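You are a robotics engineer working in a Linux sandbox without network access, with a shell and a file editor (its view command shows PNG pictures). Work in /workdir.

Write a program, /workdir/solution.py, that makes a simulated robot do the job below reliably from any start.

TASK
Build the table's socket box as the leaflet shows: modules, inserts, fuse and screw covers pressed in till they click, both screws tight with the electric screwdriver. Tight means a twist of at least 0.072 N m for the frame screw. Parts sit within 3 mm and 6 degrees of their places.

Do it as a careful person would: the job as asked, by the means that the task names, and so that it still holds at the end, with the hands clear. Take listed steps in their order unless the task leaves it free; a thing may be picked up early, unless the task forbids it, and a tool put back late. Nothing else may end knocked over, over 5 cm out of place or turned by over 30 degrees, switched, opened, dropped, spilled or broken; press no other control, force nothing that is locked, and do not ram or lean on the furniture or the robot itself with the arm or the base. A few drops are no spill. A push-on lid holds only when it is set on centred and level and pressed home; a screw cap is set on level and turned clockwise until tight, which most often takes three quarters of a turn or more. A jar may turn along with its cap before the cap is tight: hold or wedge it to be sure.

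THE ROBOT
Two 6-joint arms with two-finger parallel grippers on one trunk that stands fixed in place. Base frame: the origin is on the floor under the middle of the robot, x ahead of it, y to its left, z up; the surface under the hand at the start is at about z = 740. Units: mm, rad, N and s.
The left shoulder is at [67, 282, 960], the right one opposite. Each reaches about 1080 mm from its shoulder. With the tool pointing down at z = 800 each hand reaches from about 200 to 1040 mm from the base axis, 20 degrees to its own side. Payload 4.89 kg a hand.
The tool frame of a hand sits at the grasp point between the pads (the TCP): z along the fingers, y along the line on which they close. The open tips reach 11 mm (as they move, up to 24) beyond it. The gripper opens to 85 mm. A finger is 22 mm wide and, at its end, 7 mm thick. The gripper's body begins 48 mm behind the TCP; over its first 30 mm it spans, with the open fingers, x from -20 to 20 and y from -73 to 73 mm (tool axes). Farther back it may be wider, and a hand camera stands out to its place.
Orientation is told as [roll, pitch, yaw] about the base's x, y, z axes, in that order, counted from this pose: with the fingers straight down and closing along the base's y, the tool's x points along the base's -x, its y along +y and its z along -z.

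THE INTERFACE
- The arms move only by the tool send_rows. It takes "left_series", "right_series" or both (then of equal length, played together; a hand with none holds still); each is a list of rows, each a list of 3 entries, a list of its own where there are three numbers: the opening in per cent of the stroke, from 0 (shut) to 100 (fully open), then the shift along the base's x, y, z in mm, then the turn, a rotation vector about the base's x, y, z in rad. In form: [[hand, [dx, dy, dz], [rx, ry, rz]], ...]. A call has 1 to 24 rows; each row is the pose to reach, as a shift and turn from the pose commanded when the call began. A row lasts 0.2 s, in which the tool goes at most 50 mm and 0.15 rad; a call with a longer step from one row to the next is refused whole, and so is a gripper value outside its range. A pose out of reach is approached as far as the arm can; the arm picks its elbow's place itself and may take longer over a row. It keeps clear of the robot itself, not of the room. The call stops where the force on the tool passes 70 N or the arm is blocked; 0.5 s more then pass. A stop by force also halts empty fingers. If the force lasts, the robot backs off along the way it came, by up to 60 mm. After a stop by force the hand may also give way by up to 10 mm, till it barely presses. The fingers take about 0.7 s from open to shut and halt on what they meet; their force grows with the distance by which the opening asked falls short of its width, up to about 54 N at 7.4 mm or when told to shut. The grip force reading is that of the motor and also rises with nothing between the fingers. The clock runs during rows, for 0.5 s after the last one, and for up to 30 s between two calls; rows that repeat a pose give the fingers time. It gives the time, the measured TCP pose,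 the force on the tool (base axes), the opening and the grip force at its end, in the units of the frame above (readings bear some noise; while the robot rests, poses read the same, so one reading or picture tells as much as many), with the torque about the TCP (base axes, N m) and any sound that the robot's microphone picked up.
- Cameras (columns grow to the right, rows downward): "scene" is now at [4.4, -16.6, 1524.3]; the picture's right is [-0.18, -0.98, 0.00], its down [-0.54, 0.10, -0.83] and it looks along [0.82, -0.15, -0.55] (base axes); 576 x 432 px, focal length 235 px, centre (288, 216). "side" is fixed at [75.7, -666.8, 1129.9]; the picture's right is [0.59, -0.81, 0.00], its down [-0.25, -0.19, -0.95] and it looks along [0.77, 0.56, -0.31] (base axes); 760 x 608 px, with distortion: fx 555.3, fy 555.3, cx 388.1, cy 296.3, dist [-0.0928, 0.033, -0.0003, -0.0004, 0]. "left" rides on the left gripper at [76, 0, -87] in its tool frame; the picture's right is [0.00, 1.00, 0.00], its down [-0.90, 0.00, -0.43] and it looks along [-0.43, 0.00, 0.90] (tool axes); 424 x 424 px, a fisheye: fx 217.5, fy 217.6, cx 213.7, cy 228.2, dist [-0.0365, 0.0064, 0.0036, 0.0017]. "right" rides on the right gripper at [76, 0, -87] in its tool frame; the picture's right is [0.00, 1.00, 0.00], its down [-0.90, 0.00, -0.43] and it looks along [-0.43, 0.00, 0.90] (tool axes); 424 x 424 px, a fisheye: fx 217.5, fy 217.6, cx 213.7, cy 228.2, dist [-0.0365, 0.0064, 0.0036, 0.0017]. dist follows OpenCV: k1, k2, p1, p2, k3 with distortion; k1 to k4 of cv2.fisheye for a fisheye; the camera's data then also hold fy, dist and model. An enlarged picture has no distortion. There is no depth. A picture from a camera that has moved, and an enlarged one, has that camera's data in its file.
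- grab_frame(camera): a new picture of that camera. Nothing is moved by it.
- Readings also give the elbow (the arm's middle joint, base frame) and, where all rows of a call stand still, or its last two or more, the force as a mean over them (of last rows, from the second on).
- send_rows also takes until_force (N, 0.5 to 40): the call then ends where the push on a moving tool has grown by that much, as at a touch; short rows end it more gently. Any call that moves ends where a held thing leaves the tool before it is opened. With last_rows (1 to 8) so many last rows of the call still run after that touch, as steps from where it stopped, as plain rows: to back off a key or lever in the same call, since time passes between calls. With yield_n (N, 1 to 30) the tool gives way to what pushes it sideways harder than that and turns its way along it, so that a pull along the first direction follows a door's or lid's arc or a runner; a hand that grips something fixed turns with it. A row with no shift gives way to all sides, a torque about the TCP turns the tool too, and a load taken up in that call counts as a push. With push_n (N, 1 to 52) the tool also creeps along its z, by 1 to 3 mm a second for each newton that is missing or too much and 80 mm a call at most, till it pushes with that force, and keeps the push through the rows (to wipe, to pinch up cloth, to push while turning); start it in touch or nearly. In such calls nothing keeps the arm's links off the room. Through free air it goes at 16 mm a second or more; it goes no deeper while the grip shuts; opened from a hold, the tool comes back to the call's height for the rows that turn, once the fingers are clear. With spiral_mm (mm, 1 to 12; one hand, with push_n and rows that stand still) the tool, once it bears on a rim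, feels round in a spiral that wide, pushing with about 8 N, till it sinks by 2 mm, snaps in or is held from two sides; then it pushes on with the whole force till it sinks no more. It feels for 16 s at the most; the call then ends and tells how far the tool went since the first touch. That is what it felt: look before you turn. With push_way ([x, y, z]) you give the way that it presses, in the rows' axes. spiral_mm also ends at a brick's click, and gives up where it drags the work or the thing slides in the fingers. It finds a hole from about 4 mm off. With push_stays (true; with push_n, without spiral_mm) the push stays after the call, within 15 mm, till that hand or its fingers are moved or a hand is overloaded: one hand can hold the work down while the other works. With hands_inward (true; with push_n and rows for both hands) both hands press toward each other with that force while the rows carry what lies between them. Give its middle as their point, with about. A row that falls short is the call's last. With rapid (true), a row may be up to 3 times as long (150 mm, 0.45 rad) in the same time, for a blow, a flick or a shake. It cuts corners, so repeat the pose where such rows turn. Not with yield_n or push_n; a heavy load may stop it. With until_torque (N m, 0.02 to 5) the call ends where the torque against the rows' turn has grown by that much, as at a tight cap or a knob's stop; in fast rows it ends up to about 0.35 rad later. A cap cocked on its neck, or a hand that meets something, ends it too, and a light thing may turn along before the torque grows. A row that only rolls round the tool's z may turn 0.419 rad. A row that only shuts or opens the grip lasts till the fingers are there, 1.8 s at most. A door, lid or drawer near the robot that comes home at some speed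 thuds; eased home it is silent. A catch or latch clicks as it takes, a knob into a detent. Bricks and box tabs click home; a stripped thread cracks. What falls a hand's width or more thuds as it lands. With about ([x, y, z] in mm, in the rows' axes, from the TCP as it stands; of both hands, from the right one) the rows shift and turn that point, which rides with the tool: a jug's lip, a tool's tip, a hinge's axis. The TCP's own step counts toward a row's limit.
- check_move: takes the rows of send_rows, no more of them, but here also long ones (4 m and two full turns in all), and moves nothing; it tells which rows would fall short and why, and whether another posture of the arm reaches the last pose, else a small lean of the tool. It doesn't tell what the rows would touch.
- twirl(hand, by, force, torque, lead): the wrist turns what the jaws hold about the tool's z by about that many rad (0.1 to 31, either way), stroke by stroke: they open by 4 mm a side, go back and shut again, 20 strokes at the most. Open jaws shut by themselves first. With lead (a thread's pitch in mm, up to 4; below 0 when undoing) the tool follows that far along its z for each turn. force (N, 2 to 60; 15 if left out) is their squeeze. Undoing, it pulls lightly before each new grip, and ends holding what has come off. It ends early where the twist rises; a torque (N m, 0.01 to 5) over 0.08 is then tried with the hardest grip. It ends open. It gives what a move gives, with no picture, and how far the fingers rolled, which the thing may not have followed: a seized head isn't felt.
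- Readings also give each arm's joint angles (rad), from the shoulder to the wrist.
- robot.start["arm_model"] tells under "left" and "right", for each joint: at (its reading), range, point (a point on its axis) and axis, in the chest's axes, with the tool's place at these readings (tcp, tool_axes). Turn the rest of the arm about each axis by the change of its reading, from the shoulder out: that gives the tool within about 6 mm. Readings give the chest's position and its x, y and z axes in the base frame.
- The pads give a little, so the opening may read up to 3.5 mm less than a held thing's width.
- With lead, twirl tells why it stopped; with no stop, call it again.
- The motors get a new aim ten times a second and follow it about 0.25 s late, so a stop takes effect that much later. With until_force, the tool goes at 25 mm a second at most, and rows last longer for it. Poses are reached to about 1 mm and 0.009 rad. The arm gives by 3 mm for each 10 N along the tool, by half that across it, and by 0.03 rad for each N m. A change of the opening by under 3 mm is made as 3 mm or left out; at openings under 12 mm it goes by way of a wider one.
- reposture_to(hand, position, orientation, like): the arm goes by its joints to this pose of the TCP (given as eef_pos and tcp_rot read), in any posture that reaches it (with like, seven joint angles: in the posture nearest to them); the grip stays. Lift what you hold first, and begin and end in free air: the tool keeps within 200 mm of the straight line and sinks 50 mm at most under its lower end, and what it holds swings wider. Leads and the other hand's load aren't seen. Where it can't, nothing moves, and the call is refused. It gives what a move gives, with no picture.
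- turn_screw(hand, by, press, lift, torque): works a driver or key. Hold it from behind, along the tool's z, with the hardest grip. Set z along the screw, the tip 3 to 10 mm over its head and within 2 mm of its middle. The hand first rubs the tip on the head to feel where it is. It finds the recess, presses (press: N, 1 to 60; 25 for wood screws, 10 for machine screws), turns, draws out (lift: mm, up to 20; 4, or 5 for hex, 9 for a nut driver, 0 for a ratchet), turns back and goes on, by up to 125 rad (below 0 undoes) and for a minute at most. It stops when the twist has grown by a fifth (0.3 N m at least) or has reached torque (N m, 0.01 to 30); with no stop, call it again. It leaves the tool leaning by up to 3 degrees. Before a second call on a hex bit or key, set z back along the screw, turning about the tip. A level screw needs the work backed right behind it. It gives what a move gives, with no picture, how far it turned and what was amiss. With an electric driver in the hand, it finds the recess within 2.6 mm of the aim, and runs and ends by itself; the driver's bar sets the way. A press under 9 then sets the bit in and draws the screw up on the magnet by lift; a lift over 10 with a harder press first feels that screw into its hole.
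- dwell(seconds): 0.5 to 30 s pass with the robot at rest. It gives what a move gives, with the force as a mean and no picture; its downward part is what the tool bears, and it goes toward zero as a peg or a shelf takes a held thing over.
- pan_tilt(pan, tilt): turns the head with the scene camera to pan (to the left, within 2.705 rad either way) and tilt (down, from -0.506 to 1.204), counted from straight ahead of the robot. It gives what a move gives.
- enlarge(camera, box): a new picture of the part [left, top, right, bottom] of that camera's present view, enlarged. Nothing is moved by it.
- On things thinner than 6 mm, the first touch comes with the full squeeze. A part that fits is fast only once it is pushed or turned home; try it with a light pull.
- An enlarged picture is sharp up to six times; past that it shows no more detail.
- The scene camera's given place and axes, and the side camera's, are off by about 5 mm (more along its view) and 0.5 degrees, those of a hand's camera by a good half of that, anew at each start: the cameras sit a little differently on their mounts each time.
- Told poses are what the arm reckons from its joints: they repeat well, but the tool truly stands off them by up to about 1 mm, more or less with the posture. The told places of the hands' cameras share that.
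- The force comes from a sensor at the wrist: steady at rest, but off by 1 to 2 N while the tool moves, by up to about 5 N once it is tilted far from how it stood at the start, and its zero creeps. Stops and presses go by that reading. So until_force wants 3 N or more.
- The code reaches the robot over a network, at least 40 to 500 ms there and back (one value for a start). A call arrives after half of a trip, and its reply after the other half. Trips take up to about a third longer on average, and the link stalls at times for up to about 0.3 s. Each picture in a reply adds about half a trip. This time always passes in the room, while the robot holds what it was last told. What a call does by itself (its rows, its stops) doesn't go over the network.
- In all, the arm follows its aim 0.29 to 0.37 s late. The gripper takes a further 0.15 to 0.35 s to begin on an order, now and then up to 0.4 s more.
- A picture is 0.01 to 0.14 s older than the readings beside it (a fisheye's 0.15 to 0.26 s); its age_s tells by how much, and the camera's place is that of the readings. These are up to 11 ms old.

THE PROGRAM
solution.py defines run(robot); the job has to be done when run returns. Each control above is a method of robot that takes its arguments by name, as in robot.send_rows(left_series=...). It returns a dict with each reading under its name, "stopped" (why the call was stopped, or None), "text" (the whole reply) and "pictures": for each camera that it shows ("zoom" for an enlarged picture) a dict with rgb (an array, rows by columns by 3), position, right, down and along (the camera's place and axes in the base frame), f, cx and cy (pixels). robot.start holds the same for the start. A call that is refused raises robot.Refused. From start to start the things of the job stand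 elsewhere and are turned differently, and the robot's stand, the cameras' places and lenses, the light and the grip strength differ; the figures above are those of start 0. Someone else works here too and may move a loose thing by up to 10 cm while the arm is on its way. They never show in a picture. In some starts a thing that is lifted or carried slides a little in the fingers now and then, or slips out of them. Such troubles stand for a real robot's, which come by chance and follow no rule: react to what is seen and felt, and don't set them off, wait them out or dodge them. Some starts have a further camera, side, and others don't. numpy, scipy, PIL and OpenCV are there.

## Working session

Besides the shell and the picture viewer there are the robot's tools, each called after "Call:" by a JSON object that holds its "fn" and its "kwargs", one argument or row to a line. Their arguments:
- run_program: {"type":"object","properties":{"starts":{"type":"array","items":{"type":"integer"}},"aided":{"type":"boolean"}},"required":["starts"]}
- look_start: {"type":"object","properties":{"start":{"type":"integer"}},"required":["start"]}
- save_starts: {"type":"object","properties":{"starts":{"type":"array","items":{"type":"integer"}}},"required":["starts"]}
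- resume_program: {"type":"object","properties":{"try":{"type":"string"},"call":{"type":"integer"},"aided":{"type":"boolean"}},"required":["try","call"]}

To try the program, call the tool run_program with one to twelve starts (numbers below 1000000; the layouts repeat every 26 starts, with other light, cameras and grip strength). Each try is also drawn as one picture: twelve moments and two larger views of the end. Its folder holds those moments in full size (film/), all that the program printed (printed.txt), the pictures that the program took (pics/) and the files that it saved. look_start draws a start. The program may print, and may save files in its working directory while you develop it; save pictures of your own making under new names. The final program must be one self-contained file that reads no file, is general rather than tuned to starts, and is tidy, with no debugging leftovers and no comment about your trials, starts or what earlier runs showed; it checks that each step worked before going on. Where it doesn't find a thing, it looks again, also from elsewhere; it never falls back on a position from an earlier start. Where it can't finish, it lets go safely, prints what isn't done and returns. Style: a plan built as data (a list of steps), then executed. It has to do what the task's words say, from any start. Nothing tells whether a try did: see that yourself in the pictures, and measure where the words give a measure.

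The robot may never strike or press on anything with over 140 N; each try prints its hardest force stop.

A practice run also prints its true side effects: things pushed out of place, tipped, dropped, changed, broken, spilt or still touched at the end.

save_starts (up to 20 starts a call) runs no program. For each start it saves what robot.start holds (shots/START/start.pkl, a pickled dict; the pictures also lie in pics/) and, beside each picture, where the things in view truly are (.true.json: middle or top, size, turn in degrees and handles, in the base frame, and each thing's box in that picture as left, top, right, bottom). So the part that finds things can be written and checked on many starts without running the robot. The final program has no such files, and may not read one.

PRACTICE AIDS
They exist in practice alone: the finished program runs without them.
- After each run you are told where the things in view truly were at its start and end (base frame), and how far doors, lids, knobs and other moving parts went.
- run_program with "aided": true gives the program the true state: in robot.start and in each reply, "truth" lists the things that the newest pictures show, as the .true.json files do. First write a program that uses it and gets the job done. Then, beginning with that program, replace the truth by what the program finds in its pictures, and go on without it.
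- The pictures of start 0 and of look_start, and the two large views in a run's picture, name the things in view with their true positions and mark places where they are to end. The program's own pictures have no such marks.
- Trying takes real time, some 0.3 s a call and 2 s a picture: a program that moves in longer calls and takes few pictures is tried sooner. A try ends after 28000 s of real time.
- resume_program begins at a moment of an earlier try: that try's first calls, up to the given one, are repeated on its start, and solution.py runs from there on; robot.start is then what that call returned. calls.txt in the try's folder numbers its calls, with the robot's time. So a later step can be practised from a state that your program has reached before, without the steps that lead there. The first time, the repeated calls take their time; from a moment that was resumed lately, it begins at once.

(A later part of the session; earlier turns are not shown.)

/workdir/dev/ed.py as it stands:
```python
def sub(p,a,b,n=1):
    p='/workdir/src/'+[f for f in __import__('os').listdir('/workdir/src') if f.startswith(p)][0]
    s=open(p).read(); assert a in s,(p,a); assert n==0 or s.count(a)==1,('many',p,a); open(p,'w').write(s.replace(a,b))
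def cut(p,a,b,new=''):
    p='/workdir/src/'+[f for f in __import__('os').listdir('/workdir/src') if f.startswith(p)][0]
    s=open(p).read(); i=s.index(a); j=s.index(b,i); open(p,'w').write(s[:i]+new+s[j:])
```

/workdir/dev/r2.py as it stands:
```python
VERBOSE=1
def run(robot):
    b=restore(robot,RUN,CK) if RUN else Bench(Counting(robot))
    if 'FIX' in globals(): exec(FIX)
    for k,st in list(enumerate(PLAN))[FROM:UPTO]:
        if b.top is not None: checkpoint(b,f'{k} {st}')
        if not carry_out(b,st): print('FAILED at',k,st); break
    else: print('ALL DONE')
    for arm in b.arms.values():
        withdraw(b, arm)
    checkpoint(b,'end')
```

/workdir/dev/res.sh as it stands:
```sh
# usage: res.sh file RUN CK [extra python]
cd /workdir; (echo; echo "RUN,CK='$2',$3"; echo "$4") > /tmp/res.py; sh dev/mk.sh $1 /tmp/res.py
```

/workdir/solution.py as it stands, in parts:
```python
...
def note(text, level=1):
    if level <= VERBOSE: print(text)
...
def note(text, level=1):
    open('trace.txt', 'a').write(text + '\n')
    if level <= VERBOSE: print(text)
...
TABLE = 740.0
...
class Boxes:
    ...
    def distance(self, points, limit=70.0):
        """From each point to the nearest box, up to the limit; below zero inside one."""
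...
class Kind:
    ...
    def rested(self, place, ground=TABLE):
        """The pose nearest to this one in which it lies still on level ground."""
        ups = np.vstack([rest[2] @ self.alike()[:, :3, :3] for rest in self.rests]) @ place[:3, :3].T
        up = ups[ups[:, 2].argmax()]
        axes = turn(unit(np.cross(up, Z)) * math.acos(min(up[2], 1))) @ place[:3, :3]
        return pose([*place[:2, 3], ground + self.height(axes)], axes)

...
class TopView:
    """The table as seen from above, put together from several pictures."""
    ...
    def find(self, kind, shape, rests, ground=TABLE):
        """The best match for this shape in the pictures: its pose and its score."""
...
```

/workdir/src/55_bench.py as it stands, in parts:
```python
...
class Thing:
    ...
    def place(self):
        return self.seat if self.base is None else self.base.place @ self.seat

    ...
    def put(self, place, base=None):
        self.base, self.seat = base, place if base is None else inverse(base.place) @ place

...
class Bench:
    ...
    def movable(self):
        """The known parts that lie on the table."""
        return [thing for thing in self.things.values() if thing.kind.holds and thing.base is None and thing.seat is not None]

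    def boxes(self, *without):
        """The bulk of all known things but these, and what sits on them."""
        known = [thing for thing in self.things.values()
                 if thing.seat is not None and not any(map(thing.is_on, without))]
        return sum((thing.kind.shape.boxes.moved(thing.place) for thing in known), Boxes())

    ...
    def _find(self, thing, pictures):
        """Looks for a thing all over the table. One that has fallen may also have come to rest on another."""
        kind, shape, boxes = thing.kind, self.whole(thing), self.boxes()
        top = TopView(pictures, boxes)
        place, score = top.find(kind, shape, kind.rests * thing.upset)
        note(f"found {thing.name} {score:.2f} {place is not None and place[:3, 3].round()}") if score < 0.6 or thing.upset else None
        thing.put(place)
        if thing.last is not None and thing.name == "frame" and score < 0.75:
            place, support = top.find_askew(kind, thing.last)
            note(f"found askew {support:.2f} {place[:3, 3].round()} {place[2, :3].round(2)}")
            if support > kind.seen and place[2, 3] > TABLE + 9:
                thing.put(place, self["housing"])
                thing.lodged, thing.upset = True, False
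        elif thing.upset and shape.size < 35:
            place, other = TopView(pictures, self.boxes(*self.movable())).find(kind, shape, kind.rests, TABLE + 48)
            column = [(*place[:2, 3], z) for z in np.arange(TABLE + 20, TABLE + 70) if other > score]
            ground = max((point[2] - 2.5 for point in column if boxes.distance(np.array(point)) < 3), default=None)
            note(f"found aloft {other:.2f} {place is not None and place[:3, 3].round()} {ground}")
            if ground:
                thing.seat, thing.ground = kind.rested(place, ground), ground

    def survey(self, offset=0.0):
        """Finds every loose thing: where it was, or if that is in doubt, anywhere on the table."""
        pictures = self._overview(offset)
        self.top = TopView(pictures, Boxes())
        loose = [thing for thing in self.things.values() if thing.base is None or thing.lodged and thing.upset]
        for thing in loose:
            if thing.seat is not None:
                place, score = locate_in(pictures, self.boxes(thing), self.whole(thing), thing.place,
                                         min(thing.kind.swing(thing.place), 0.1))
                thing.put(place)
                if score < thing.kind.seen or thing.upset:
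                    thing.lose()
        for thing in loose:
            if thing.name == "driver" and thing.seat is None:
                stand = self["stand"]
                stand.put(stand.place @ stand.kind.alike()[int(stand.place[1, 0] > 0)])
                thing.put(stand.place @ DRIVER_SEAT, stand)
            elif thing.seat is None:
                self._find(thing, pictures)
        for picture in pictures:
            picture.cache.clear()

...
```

```bash
cd /workdir; cat src/40_vision.py
```

```text
# ----------------------------------------------------------------------------
# Vision: laying shapes over pictures
# ----------------------------------------------------------------------------

def sample(image, pixels):
    """The image's values at these pixels, which have the form (rows, columns, 2)."""
    return cv2.remap(image, np.float32(pixels), None, cv2.INTER_LINEAR, borderMode=cv2.BORDER_REPLICATE)


# Each colour's range of log brightness, and how far its tint (the logs of red and of blue over green) may lie from
# its track, which leads from glare to deep shade. All in a light that gives the table its usual green and the brightness 1.
TABLE_GREEN = np.array([0.86, 1.0, 0.87])
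COLOURS = {
    "table": (-0.9, 0.4, 0.07, [(-0.15, -0.14)]),
    "aluminium": (-0.8, 2.0, 0.08, [(-0.03, 0.0)]),
    "white": (-0.15, 2.0, 0.08, [(-0.01, -0.03)]),
    "grey": (-0.9, 0.15, 0.08, [(-0.03, 0.01)]),
    "black": (-4.0, 0.0, 0.13, [(0.0, 0.01)]),
    "hole": (-5.0, -0.45, 0.5, [(0.0, -0.1)]),
    "steel": (-3.0, 2.0, 0.14, [(-0.08, -0.07)]),
    "beige": (-0.6, 0.7, 0.1, [(0.08, -0.22)]),
    "wood": (-1.1, 0.5, 0.14, [(0.2, -0.42)]),
    "teal": (-1.5, 0.5, 0.15, [(-0.47, 0.0), (-1.7, 0.0)]),
    "green": (-1.9, 0.4, 0.15, [(-0.38, -0.3), (-0.9, -0.66), (-1.6, -1.0)]),
    "blue": (-1.8, 0.5, 0.17, [(-0.2, 0.33), (-0.5, 0.58), (-1.4, 0.85)]),
    "purple": (-1.9, 0.4, 0.17, [(0.11, 0.25), (0.35, 0.68), (0.8, 1.28)]),
    "yellow": (-1.4, 0.6, 0.17, [(0.07, -0.58), (0.17, -2.0)]),
    "orange": (-1.6, 0.6, 0.2, [(0.35, -0.42), (0.57, -0.6), (0.72, -1.5)]),
    "red": (-1.7, 0.6, 0.2, [(0.55, -0.04), (1.8, -0.18)]),
    "label": (-2.0, 1.0, 0.4, [(0.07, -0.77), (0.26, -2.8)]),
}


def off_track(tints, track):
    """How far each tint lies from the line through the track's points."""
    track = np.float32(track)
    least = np.linalg.norm(tints - track[0], axis=-1)
    for start, way in zip(track, np.diff(track, axis=0)):
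        share = np.clip((tints - start) @ way / (way @ way), 0, 1)
        least = np.minimum(least, np.linalg.norm(tints - start - share[..., None] * way, axis=-1))
    return least


def table_colour(rgb, expected):
    """The colour of the table in this picture: that of the pixels with about the expected tint."""
    pixels = cv2.blur(rgb, (3, 3))[::4, ::4].reshape(-1, 3) + 3.0
    tint = np.log(pixels / expected)
    alike = np.linalg.norm(tint - tint.mean(1, keepdims=True), axis=1) < 0.06
    return np.median(pixels[alike], 0) if alike.mean() > 0.1 else expected


def colour_map(picture, name):
    """How well each pixel has this colour, from 0 to 1."""
    if name.startswith("not "):
        return 1 - colour_map(picture, name[4:])
    cache = picture.cache
    if name == "edge" and name not in cache:
        smooth = cv2.GaussianBlur(np.float32(picture.rgb), (0, 0), 1.8)
        span = np.linalg.norm(cv2.morphologyEx(smooth, cv2.MORPH_GRADIENT, np.ones((9, 9))), axis=2)
        cache[name] = np.clip(span / (smooth.mean(2) + 40) / 0.15 - 0.45, 0, 1)
    if "tint" not in cache:
        even = (cv2.GaussianBlur(np.float32(picture.rgb), (0, 0), 0.8) + 3) * np.float32(
            TABLE_GREEN / table_colour(picture.rgb, picture.table))
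        cache["tint"], cache["light"] = np.log(even[..., ::2] / even[..., 1:2]), np.log(even.mean(2))
    if name not in cache:
        (darkest, lightest, tolerance, track), light = COLOURS[name], cache["light"]
        match = np.clip(2 - 1.5 * off_track(cache["tint"], track) / tolerance, 0, 1)
        match *= np.clip(0.5 + 5 * np.minimum(light - darkest, lightest - light), 0, 1)
        if name == "steel":             # it mirrors the table, and shows by its glints and shades
            patchy = np.abs(light - cv2.medianBlur(light, 5)) + np.abs(light - cv2.blur(light, (11, 11)))
            match *= np.clip(cv2.blur(patchy, (3, 3)) / 0.06 - 0.5, 0, 1)
        cache[name] = np.float16(match)
    return cache[name]


def hand_boxes(opening):
    """The gripper as boxes in the tool frame, for what it hides."""
    half, tip, boxes = opening / 2, tip_length(opening), Boxes.between((-38, -42, -130), (32, 42, -62))
    boxes += Boxes.between((-20, -30, -70), (20, 30, -48))
    for sign in (-1, 1):
        boxes += Boxes.between((-11, sign * (half + 0.3), tip - 38), (11, sign * (half + 7.5), tip - 1))
        boxes += Boxes.between((-8, sign * (half + 7), tip - 38), (8, sign * (half + 13.5), tip - 4))
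        boxes += Boxes.between((-19, sign * (half - 1), tip - 56), (19, sign * (half + 30), tip - 38))
        boxes += Boxes.between((-19, sign * (half * 0.4 + 2), -70), (19, sign * (half + 40), tip - 56))
    return boxes


class View:
    """A picture together with what stands in the way in it."""

    def __init__(self, picture, others=Boxes()):
        self.picture = picture
        self.blockers = (others + hand_boxes(picture.opening).moved(picture.tool)).grown(0.5)

    def _shown(self, shape, place, local, normals):
        """Which of these surface points of the placed shape are in sight."""
        points, eye = apply(place, local), self.picture.eye
        shown = self.picture.inside(self.picture.project(points))
        blockers = self.blockers.near(np.vstack([points[shown], eye]), 0)
        shown[shown] = ~(shape.boxes.grown(-0.2).hide((local + 0.4 * normals)[shown], point_of(inverse(place), eye))
                         | blockers.hide(points[shown], eye))
        return shown

    def outline(self, shape, place):
        """The shape's visible edges: their points, their normals in the picture, their weights."""
        centres, ways, first, second, radius, clear = np.split(shape.edges, (3, 6, 9, 12, 13), 1)
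        sight = unit(point_of(inverse(place), self.picture.eye) - centres)
        a, b = (first * sight).sum(1, keepdims=True), (second * sight).sum(1, keepdims=True)
        crease = (a > 0) & (b > 0)
        normals = unit(np.where(crease, first + second, first * abs(b) + second * abs(a)))
        weights = np.where(crease, clear * (np.minimum(a, b) > 0.12), 1.0 * ((a > 0) | (b > 0)))[:, 0]
        keep = (weights > 0.05) & (np.abs((ways * sight).sum(1)) < 0.95)
        local = centres + radius * normals
        keep[keep] = self._shown(shape, place, local[keep], (normals * (1 + radius))[keep])
        points = apply(place, local[keep])
        along = unit(self.picture.project(points + ways[keep] @ place[:3, :3].T) - self.picture.project(points))
        return points, along[:, ::-1] * (1, -1), weights[keep]

    def spots(self, shape, place):
        """The shape's visible spots of colour."""
        local, normals = shape.spots[:, :3], shape.spots[:, 3:]
        keep = (unit(point_of(inverse(place), self.picture.eye) - local) * normals).sum(1) > 0.3
        keep[keep] = self._shown(shape, place, local[keep], normals[keep])
        return apply(place, local[keep]), shape.colours[keep]

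    def tells(self, shape, place):
        """For each of the shape's visible tells, how well it has its colour."""
        eye = point_of(inverse(place), self.picture.eye)
        return [look_up(colour_map(self.picture, colour)[None], 0, self.picture.project(point_of(place, point)))
                for point, normal, colour in shape.tells
                if unit(eye - point) @ normal > 0.25 and self._shown(shape, place, point[None], normal[None])[0]]

    def edge_offsets(self, pixels, across, reach):
        """How far along `across` the nearest good edge lies from each pixel, and how clear it is."""
        if "smooth" not in self.picture.cache:
            self.picture.cache["smooth"] = cv2.GaussianBlur(np.float32(self.picture.rgb), (0, 0), 0.7)
        offsets = np.arange(-math.ceil(reach) - 2, math.ceil(reach) + 2.1, 0.5)
        lines = pixels[:, None] + offsets[:, None] * across[:, None]
        along = (across[:, ::-1] * (1, -1))[:, None]
        profile = sum(sample(self.picture.cache["smooth"], lines + k * along) for k in (-2, 0, 2)) / 3
        slope = np.linalg.norm(profile[:, 4:] - profile[:, :-4], axis=2)
        contrast = slope / (profile[:, 2:-2].mean(2) + 40)
        offsets = offsets[2:-2]
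        peak = np.zeros(slope.shape, bool)
        peak[:, 1:-1] = (slope[:, 1:-1] >= slope[:, :-2]) & (slope[:, 1:-1] > slope[:, 2:])
        clarity = peak * contrast ** 2 / (contrast ** 2 + 0.09 ** 2)
        best = (clarity * contrast ** 0.3 * np.exp(-(offsets / reach) ** 2))[:, 1:-1].argmax(1) + 1
        rows = np.arange(len(pixels))
        before, top, after = (slope[rows, best + k] for k in (-1, 0, 1))
        fraction = np.clip(0.5 * (after - before) / np.maximum(2 * top - before - after, 1e-6), -1, 1)
        return offsets[best] + 0.5 * fraction, clarity[rows, best]


def firmness(axis, slide, spin, lift, lean):
    """Weights for a thing that lies against a plane: it may slide and spin in it, but hardly leave it."""
    normal = np.outer(axis, axis)
    weights = np.zeros((6, 6))
    weights[:3, :3] = normal / lift ** 2 + (np.eye(3) - normal) / slide ** 2
    weights[3:, 3:] = normal / spin ** 2 + (np.eye(3) - normal) / lean ** 2
    return weights


def fit(sights, guess, prior, reaches=(6, 4, 3, 2, 2), expected=None):
    """Moves a shape from the guess till its edges lie on those of the pictures.

    sights: pairs of a view and the shape that it shows. Gives the pose and the share of the
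    edges that were found.
    """
    place, support, pivot = guess, 0.0, None
    expected = guess if expected is None else expected
    for reach in reaches:
        outlines = [(view, *view.outline(shape, place)) for view, shape in sights]
        outlines = [outline for outline in outlines if len(outline[1]) > 5]
        if not outlines:
            return guess, 0.0
        if pivot is None:
            pivot = point_of(inverse(place), np.vstack([outline[1] for outline in outlines]).mean(0))
        middle, rows = point_of(place, pivot), []
        for view, points, across, weights in outlines:
            picture = view.picture
            pixels = picture.project(points)
            offsets, clarity = view.edge_offsets(pixels, across, reach)
            slopes = np.stack([((picture.project(points + 0.01 * e) - pixels) * across).sum(1) / 0.01
                               for e in (X, Y, Z)], 1)
            noise = math.hypot(0.4, 0.05 * picture.scale(middle))
            rows.append(np.column_stack([slopes, np.cross(points - middle, slopes), offsets]) / noise)
            rows[-1] = np.column_stack([rows[-1], weights, clarity])
        rows = np.vstack(rows)
        jacobian, offsets, weights, clarity = rows[:, :6], rows[:, 6], rows[:, 7], rows[:, 8]
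        astray = np.concatenate([point_of(expected, pivot) - middle,
                                 turn_vector(expected[:3, :3] @ place[:3, :3].T)])
        twist = np.zeros(6)
        for width in (2.0 * reach, 1.2 * reach, 0.7 * reach, 0.7 * reach):
            trust = weights * clarity / (1 + ((offsets - jacobian @ twist) / width) ** 2) ** 2
            weighted = jacobian.T * trust * min(1, 60 / weights.sum())
            twist = np.linalg.solve(weighted @ jacobian + prior, weighted @ offsets + prior @ astray)
        place = twisted(place, twist, middle)
        support = np.average(clarity / (1 + ((offsets - jacobian @ twist) / 3) ** 4), weights=weights)
    return place, support


def edge_maps(picture, spread):
    """For eight directions, how clear an edge runs within `spread` pixels of each pixel."""
    if ("edges", spread) not in picture.cache:
        smooth = cv2.GaussianBlur(np.float32(picture.rgb), (0, 0), 0.8)
        slopes = np.stack([cv2.Sobel(smooth, -1, *order) / 4 for order in ((1, 0), (0, 1))], -1)
        energy = (slopes ** 2).sum(-1)
        main = np.take_along_axis(slopes, energy.argmax(2)[..., None, None], 2)[:, :, 0]
        contrast = energy.sum(2) / (smooth.mean(2) + 40) ** 2
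        angle, maps = np.arctan2(main[..., 1], main[..., 0]), []
        for k in range(8):
            clarity = contrast / (contrast + 0.14 ** 2) * np.cos(angle - np.float32(k * math.pi / 8)) ** 6
            clarity = cv2.dilate(clarity, np.ones((spread // 2 * 2 + 1,) * 2))
            maps.append(cv2.GaussianBlur(clarity, (0, 0), 0.3 + 0.35 * spread))
        picture.cache["edges", spread] = np.float16(maps)
    return picture.cache["edges", spread]


def look_up(maps, layers, pixels):
    columns, rows = np.moveaxis(np.rint(pixels).astype(int), -1, 0)
    return maps[layers, rows.clip(0, maps.shape[1] - 1), columns.clip(0, maps.shape[2] - 1)].astype(np.float32)


def search(sights, places, shifts, step):
    """Tries every one of the places with every shift, and gives the pose that matches best."""
    best, most = places[0], -1.0
    for place in places:
        edges, colours = [np.zeros((len(shifts), 0))], [np.zeros((len(shifts), 0))]
        for view, shape in sights:
            picture = view.picture
            points, across, weights = view.outline(shape, place)
            if len(points) > 5:
                few = np.flatnonzero(weights > 0.5)[::len(points) // 150 + 1]
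                layers = np.rint(np.arctan2(across[few, 1], across[few, 0]) * 8 / math.pi).astype(int) % 8
                spread = min((1, 2, 4, 8), key=lambda n: abs(n - step * picture.scale(points.mean(0))))
                pixels = picture.project(points[few] + shifts[:, None])
                edges.append(look_up(edge_maps(picture, spread), layers, pixels))
            points, names = view.spots(shape, place)
            for name in set(names):
                pixels = picture.project(points[names == name][::len(points) // 80 + 1] + shifts[:, None])
                colours.append(look_up(colour_map(picture, name)[None], 0, pixels))
        scores = sum(found.sum(1) / (found.shape[1] + 2) for found in map(np.hstack, (edges, colours)))
        if scores.max() > most:
            best, most = shifted(place, shifts[scores.argmax()]), scores.max()
    return best


def grid(axes, reach, step):
    """Shifts along these axes, up to `reach` either way."""
    steps = np.linspace(-reach, reach, 2 * math.ceil(reach / step) + 1)
    return np.array(list(itertools.product(steps, repeat=len(axes)))) @ np.array(axes)


def colour_share(sights, place, only=None):
    """The share of the shape's visible spots (or of those of one colour) that look as they should."""
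    found = [np.zeros(0)]
    for view, shape in sights:
        points, names = view.spots(shape, place)
        for name in set(names) & {only} if only else set(names):
            pixels = view.picture.project(points[names == name])
            found.append(look_up(colour_map(view.picture, name)[None], 0, pixels))
    found = np.concatenate(found)
    return found.sum() / (len(found) + 0.5)


def locate(shape, guess, views, reach, swing, axis=Z, lift=1.0, lean=0.005):
    """Finds a shape that may be `reach` mm and `swing` rad from the guess, square to the axis.

    Gives its pose, and a score from 0 to 1 for how well the pictures bear it out.
    """
    sights = [(view, shape) for view in views]
    points = np.vstack([view.outline(shape, guess)[0] for view in views] + [np.zeros((0, 3))])
    if len(points) < 10:
        return guess, 0.0
    middle = points.mean(0)
    size = np.linalg.norm(np.cross(points - middle, axis), axis=1).mean() * 1.3
    finest = 1.5 / max(view.picture.scale(middle) for view in views)
    first = unit(np.cross(axis, guess[:3, np.abs(axis @ guess[:3, :3]).argmin()]))
    place, step = guess, max(reach / 8, finest, size * swing / 40)
    while True:
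        angles = grid([[1]], min(swing, math.pi), 1.5 * step / size)
        places = [twisted(place, np.concatenate([np.zeros(3), angle * axis]), middle) for angle in angles]
        place = search(sights, places, grid([first, np.cross(axis, first)], reach, step), step)
        if step < 2.5 * finest:
            break
        reach, swing, step = 1.5 * step, min(swing, 2 * step / size), max(step / 3, finest)
    place, support = fit(sights, place, firmness(axis, 3.0, 3.0 / size, min(lift, shape.size / 80), min(lean, 0.6 / shape.size)))
    glare = 0.4 if finest < 0.5 else 0.0        # from close by, glare may wash out a thing's colour
    return place, math.sqrt(support * max(colour_share(sights, place), glare))


def settle(shape, place, level, views):
    """The best pose of a long shape that lies near this height; its edges fit nearly as well a little nearer or farther off."""
    sights, prior = [(view, shape) for view in views], firmness(Z, 3, 0.05, 1, 0.6 / shape.size)
    sight = unit(sum((view.outline(shape, place)[0] - view.picture.eye).sum(0) for view in views))
    fits = [fit(sights, shifted(place, step * sight), prior, expected=pose([*place[:2, 3], level], place[:3, :3]))
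            for step in (0, -2.5, 2.5)]
    best, support = max(fits[1:], key=lambda found: found[1])
    return best if support > fits[0][1] + 0.02 else fits[0][0]


def recognise(kind, shape, guesses, views, reach, before, trust=0.0):
    """Tells which way round a thing lies, near one of the guesses; the first counts `trust` more.

    Gives its pose, its score, and how sure that way is: by its lead over the next best, and by its tells.
    Of ways that look the same, the one that is nearest to its pose `before` is taken.
    """
    def apart(a, b):
        return min(gap(twin, b)[1] for twin in a @ alike)

    laden = len(shape.edges) > len(kind.shape.edges)
    ways, alike = [], kind.alike()[:1 if laden else None]
    for guess in guesses:
        found, _ = locate(shape, guess, views, reach, kind.swing(guess))
        for quarter in range(4):
            place = twisted(found, quarter * math.pi / 2 * np.eye(6)[5], point_of(found, shape.middle))
            if all(apart(place, other) > 0.3 for *_, other in ways):
                place, _ = locate(shape, place, views, 2, 0.02)
                fits = [(view, *locate(shape, place, [view], 1.5, 0.01)) for view in views]
                score = np.mean([score for _, _, score in fits if score] or 0)
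                tells = [match - 0.5 for view, seen, _ in fits for match in view.tells(kind.shape, seen)]
                weight = 20 * score + 7 * sum(tells) / (len(tells) + 2) - 0.2 * apart(place, before)
                ways.append((weight + trust * (guess is guesses[0]), score, 10 * np.mean(tells or 1), place))
    ways.sort(key=lambda way: -way[0])
    if DEBUG: print([(round(w, 1), round(s, 2), round(math.degrees(apart(p, DEBUG[0])))) for w, s, _, p in ways[:4]])  # dev
    weight, score, telling, place = ways[0]
    twins = place @ alike[:None if kind.symmetry else 1]
    return min(twins, key=lambda twin: gap(twin, before)[1]), score, min(weight - (ways + [(0,)])[1][0], telling)


def locate_held(shape, guess, views):
    """Finds a shape between the fingers, where it may have slid or swung; gives its pose and support.

    The pictures tell little along their line of sight, so slides across it, down and out of the hand are tried first.
    """
    def merit(found):
        place, support = found
        return (support + 0.6 * colour_share(sights, place) + 0.25 * np.mean(views[-1].tells(shape, place) or 0.7)
                - 0.035 * np.linalg.norm((place - guess)[:3, 3] * (1, 1, 0.6)) - 0.5 * gap(place, guess)[1])

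    sights, picture = [(view, shape) for view in views], views[-1].picture
    closing, sight, slack = picture.tool[:3, 1], picture.place[:3, 2], max(1, gap(picture.tool, guess)[0] / 40)
    snug = firmness(closing, 0.1, 0.001, 0.1, 0.001) / slack ** 2
    fits = [fit(sights, guess, snug)]
    if fits[0][1] < 0.78 or gap(fits[0][0], guess)[0] > 1:
        for way, least, most in ((unit(np.cross(closing, sight)), -7, 7), (-Z, 1, 12), (picture.tool[:3, 2], 1, 12)):
            fits.append(fit(sights, search(sights, [guess], np.arange(least, most, 0.3)[:, None] * way, 0.3), snug))
    if max(support for _, support in fits) < 0.7:
        swung, _ = locate(shape, guess, views, 9, min(0.35, 25 / shape.size), closing, 0.1, 0.001)
        fits.append(fit(sights, shifted(swung, (guess - swung)[:3, 3] @ sight * sight * (shape.size < 40)), snug))
    return max(fits, key=merit)


def locate_in(pictures, others, shape, guess, swing):
    """Locates a shape in those of the pictures that show most of it."""
    views = [View(picture, others) for picture in pictures]
    shown = np.array([len(view.outline(shape, guess)[0]) for view in views])
    order = [k for k in np.argsort(-shown)[:2 if shape.size < 150 else 6] if shown[k] > 0.3 * shown.max()]
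    return locate(shape, guess, [views[k] for k in order], min(4 + shape.size / 9, 16), swing)


class TopView:
    """The table as seen from above, put together from several pictures."""
    CELL = 2.0
    ORIGIN, CELLS = np.array([480.0, -760.0]), (380, 760)

    def __init__(self, pictures, known):
        self.pictures, self.known = pictures, known
        self.clear = [self._clear(picture) for picture in pictures]
        self.bare = self.colour("table", TABLE) > 0.5
        _, patches = cv2.connectedComponents(cv2.morphologyEx(np.uint8(self.bare), cv2.MORPH_OPEN, np.ones((11, 11))))
        largest = np.bincount(patches.ravel(), patches.ravel() > 0).argmax()
        self.on_table = cv2.fillConvexPoly(np.zeros(self.CELLS, np.uint8),
                                           cv2.convexHull(cv2.findNonZero(np.uint8(patches == largest))), 1)

    def inland(self, points):
        """How far these points lie from the table's edge."""
        depth = cv2.distanceTransform(np.pad(self.on_table[1:-1, 1:-1], 1), cv2.DIST_L2, 3) * self.CELL
        return look_up(depth[None], 0, ((points[..., :2] - self.ORIGIN) / self.CELL)[..., ::-1])

    def _clear(self, picture):
        """The pixels that show neither the hand nor a thing that is known already."""
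        clear = np.ones(picture.rgb.shape[:2], np.float32)
        for corners in (self.known.grown(2) + hand_boxes(picture.opening).moved(picture.tool)).corners():
            if ((corners - picture.eye) @ picture.place[:3, 2]).min() > 5:
                cv2.fillConvexPoly(clear, cv2.convexHull(np.int32(picture.project(corners))), 0)
        return clear

    def colour(self, name, level):
        """For each cell, how well it has this colour in the pictures that show it."""
        to_base = np.array([[0, self.CELL, self.ORIGIN[0]], [self.CELL, 0, self.ORIGIN[1]], [0, 0, level]])
        total = np.zeros(self.CELLS + (2,), np.float32)
        for picture, clear in zip(self.pictures, self.clear):
            lens = np.array([[picture.f, 0, picture.centre[0]], [0, picture.f, picture.centre[1]], Z])
            warp = lens @ picture.place[:3, :3].T @ (to_base - np.outer(picture.eye, Z))
            layers = cv2.GaussianBlur(np.dstack([colour_map(picture, name) * clear, clear]), (0, 0),
                                      0.4 * self.CELL * picture.f / (picture.eye[2] - level))
            ahead = warp[2, 0] * np.arange(self.CELLS[1]) + warp[2, 1] * np.arange(self.CELLS[0])[:, None]
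            total += (ahead + warp[2, 2] > 0)[..., None] * cv2.warpPerspective(
                layers, warp, self.CELLS[::-1], flags=cv2.INTER_LINEAR | cv2.WARP_INVERSE_MAP)
        return total[..., 0] / np.maximum(total[..., 1], 0.5)

    def candidates(self, kind, shape, ground):
        """The poses at which the table shows a patch of the shape's main colour and its form, and how well."""
        rest = kind.rests[0]
        points, normals, height = shape.spots[:, :3], shape.spots[:, 3:], kind.height(rest)
        shown = (normals @ rest[2] > 0.3) & ~shape.boxes.grown(-0.2).hide(points + 0.4 * normals, 1e5 * rest[2])
        name = Counter(shape.colours[shown]).most_common(1)[0][0]
        spots = points[shown & (shape.colours == name)] @ rest.T
        colour = self.colour(name, ground + height + spots[:, 2].mean())
        size, moat = np.linalg.norm(spots[:, :2], axis=1).max(), 2 + 2 * shape.spacing + 0.3 * height
        half = math.ceil((size + moat + 8) / self.CELL)
        best, headings = np.zeros(self.CELLS, np.float32), np.zeros(self.CELLS)
        for angle in np.arange(0, math.tau, min(8 / size, 0.5)):
            inner = np.zeros((2 * half + 1,) * 2, np.float32)
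            np.add.at(inner, tuple(np.int32(np.rint((spots @ turn(angle * Z).T)[:, :2] / self.CELL) + half).T), 1)
            away = cv2.distanceTransform(np.uint8(inner == 0), cv2.DIST_L2, 3) * self.CELL
            outer = (away > moat) & (away < moat + 8)
            match = cv2.filter2D(colour, -1, inner / inner.sum() - 0.7 * outer / outer.sum(),
                                 borderType=cv2.BORDER_CONSTANT)
            headings[match > best] = angle
            best = np.maximum(best, match)
        if height < 6:      # what is so low has bare table all round it
            ring = cv2.circle(np.zeros((17, 17), np.float32), (8, 8), 8, 1)
            best *= cv2.filter2D(np.float32(self.bare), -1, ring / ring.sum())
        best *= cv2.erode(self.on_table, np.ones((5, 25)), borderValue=0) | (size > 100)
        for _ in range(3):
            cell = np.unravel_index(best.argmax(), best.shape)
            if best[cell] < 0.15:
                return
            spot = [*(self.ORIGIN + self.CELL * np.array(cell)), ground + height]
            yield pose(spot, turn(headings[cell] * Z) @ rest), best[cell]
            cv2.circle(best, (int(cell[1]), int(cell[0])), int(min(size, 30) / self.CELL + 4), 0, -1)

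    def find(self, kind, shape, rests, ground=TABLE):
        """The best match for this shape in the pictures: its pose and its score."""
        best, most = (None, 0.0), 0.0
        for found, match in self.candidates(kind, shape, ground):
            for guess in kind.laid(found, rests, ground) if match > most else ():
                place, score = locate_in(self.pictures, self.known, shape, guess, kind.swing(guess))
                apart = shape.size > 100 or self.known.distance(point_of(place, shape.middle)) > 2
                if score * match > most and score > kind.seen and apart:
                    best, most = (place, score), score * match
        return best

    def find_askew(self, kind, near):
        """The best match near this pose for a long, thin thing that leans on another or lies on it: its pose and support."""
        def places(guesses):
            x, y, lift, yaw, pitch, roll = guesses[..., None]
            axes = turn(yaw * Z) @ kind.rested(near)[:3, :3] @ turn(pitch * Y) @ turn(roll * X)
            lowest = (axes[:, 2] @ shape.boxes.corners().reshape(-1, 3).T).min(1, keepdims=True)
            return pose((near[0, 3] + x) * X + (near[1, 3] + y) * Y + (TABLE - lowest + lift.clip(0)) * Z, axes)

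        def misfits(guesses):
            points, total, count = apply(places(guesses), inner), 0, 0.2
            for picture, likeness in maps:
                pixels = picture.project(points)
                total, count = total + picture.inside(pixels) * look_up(likeness[None], 0, pixels), count + picture.inside(pixels)
            return -(total / count).mean(1)

        shape, maps, fits = kind.shape, [], []
        inner = shape.boxes.grown(-2.2).points(14)[::3]
        for picture, clear in zip(self.pictures, self.clear):
            colour = np.float32(colour_map(picture, shape.colours[-1]))
            close = np.exp(-cv2.distanceTransform(np.uint8(colour * clear < 0.5), cv2.DIST_L2, 3) / 10)
            if picture.inside(picture.project(near[:3, 3]), -250):
                maps.append((picture, np.where(clear, (close + colour) / 2, np.maximum(0.3, 0.8 * colour))))
        sights = [(View(picture, self.known), shape) for picture, _ in maps]
        for roll in (0, 0, 0.5, -0.5, 0.85, -0.85, 1.1, -1.1):
            bounds = [(-110, 110), (-130, 130), (-50, 60), (-0.7, 0.7), (-0.2, 0.2), (roll - 0.2, roll + 0.2)]
            best = differential_evolution(misfits, bounds, popsize=40, maxiter=120, tol=0.001, polish=False,
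                                          vectorized=True, updating="deferred", seed=len(fits)).x
            fits.append(fit(sights, places(best[:, None])[0], firmness(Z, 10, 0.1, 10, 0.2), (10, 8, 6, 4, 3, 2, 2)))
        return max(fits, key=lambda found: found[1])


def calibrate(arm):
    """Finds where the hand's camera truly sits, by the open fingers in its picture."""
    picture = arm.photo(point_of(arm.tool, (0, 0, 0)), 62)
    mount = picture.place = inverse(picture.tool) @ picture.place
    view = View(picture)
    view.blockers = Boxes()
    sights = [(view, finger_shape())]
    fingers = search(sights, [pose()], grid([X, Y, Z], 10, 0.9), 0.9)
    fingers, support = fit(sights, fingers, firmness(Z, 3, 0.004, 3, 0.004), expected=pose())
    if support > 0.8:
        arm.camera_fix = inverse(arm.mount) @ inverse(fingers) @ mount
    return support > 0.8
```

```bash
cd /workdir; python3 - <<'E'
exec(open('/workdir/dev/ed.py').read())
cut('55','            place, other = TopView(pictures, self.boxes(*self.movable()))','    def survey(', '''            place, aloft = TopView(pictures, self.boxes(*self.movable())).find(kind, shape, kind.rests, TABLE + 48)
            note(f"found aloft {aloft:.2f} {place is not None and place[:3, 3].round()}")
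            if aloft > score:
                column = place[:3, 3] * (1, 1, 0) + np.arange(TABLE + 20, TABLE + 70)[:, None] * Z
                solid = column[boxes.distance(column) < 3]
                if len(solid):
                    thing.ground = solid[-1, 2] - 2.5
                    thing.put(kind.rested(place, thing.ground))

''')
E
sed -n '/def _find/,/def survey/p' src/55_bench.py; sh dev/res.sh dev/r2.py '' 0 "FROM,UPTO=0,22; OFFSETS=(0,0,60,-60); VERBOSE=0"; python3 -c "import ast;ast.parse(open('solution.py').read())"
```

```text
    def _find(self, thing, pictures):
        """Looks for a thing all over the table. One that has fallen may also have come to rest on another."""
        kind, shape, boxes = thing.kind, self.whole(thing), self.boxes()
        top = TopView(pictures, boxes)
        place, score = top.find(kind, shape, kind.rests * thing.upset)
        note(f"found {thing.name} {score:.2f} {place is not None and place[:3, 3].round()}") if score < 0.6 or thing.upset else None
        thing.put(place)
        if thing.last is not None and thing.name == "frame" and score < 0.75:
            place, support = top.find_askew(kind, thing.last)
            note(f"found askew {support:.2f} {place[:3, 3].round()} {place[2, :3].round(2)}")
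            if support > kind.seen and place[2, 3] > TABLE + 9:
                thing.put(place, self["housing"])
                thing.lodged, thing.upset = True, False
        elif thing.upset and shape.size < 35:
            place, aloft = TopView(pictures, self.boxes(*self.movable())).find(kind, shape, kind.rests, TABLE + 48)
            note(f"found aloft {aloft:.2f} {place is not None and place[:3, 3].round()}")
            if aloft > score:
                column = place[:3, 3] * (1, 1, 0) + np.arange(TABLE + 20, TABLE + 70)[:, None] * Z
                solid = column[boxes.distance(column) < 3]
                if len(solid):
                    thing.ground = solid[-1, 2] - 2.5
                    thing.put(kind.rested(place, thing.ground))

    def survey(self, offset=0.0):
```

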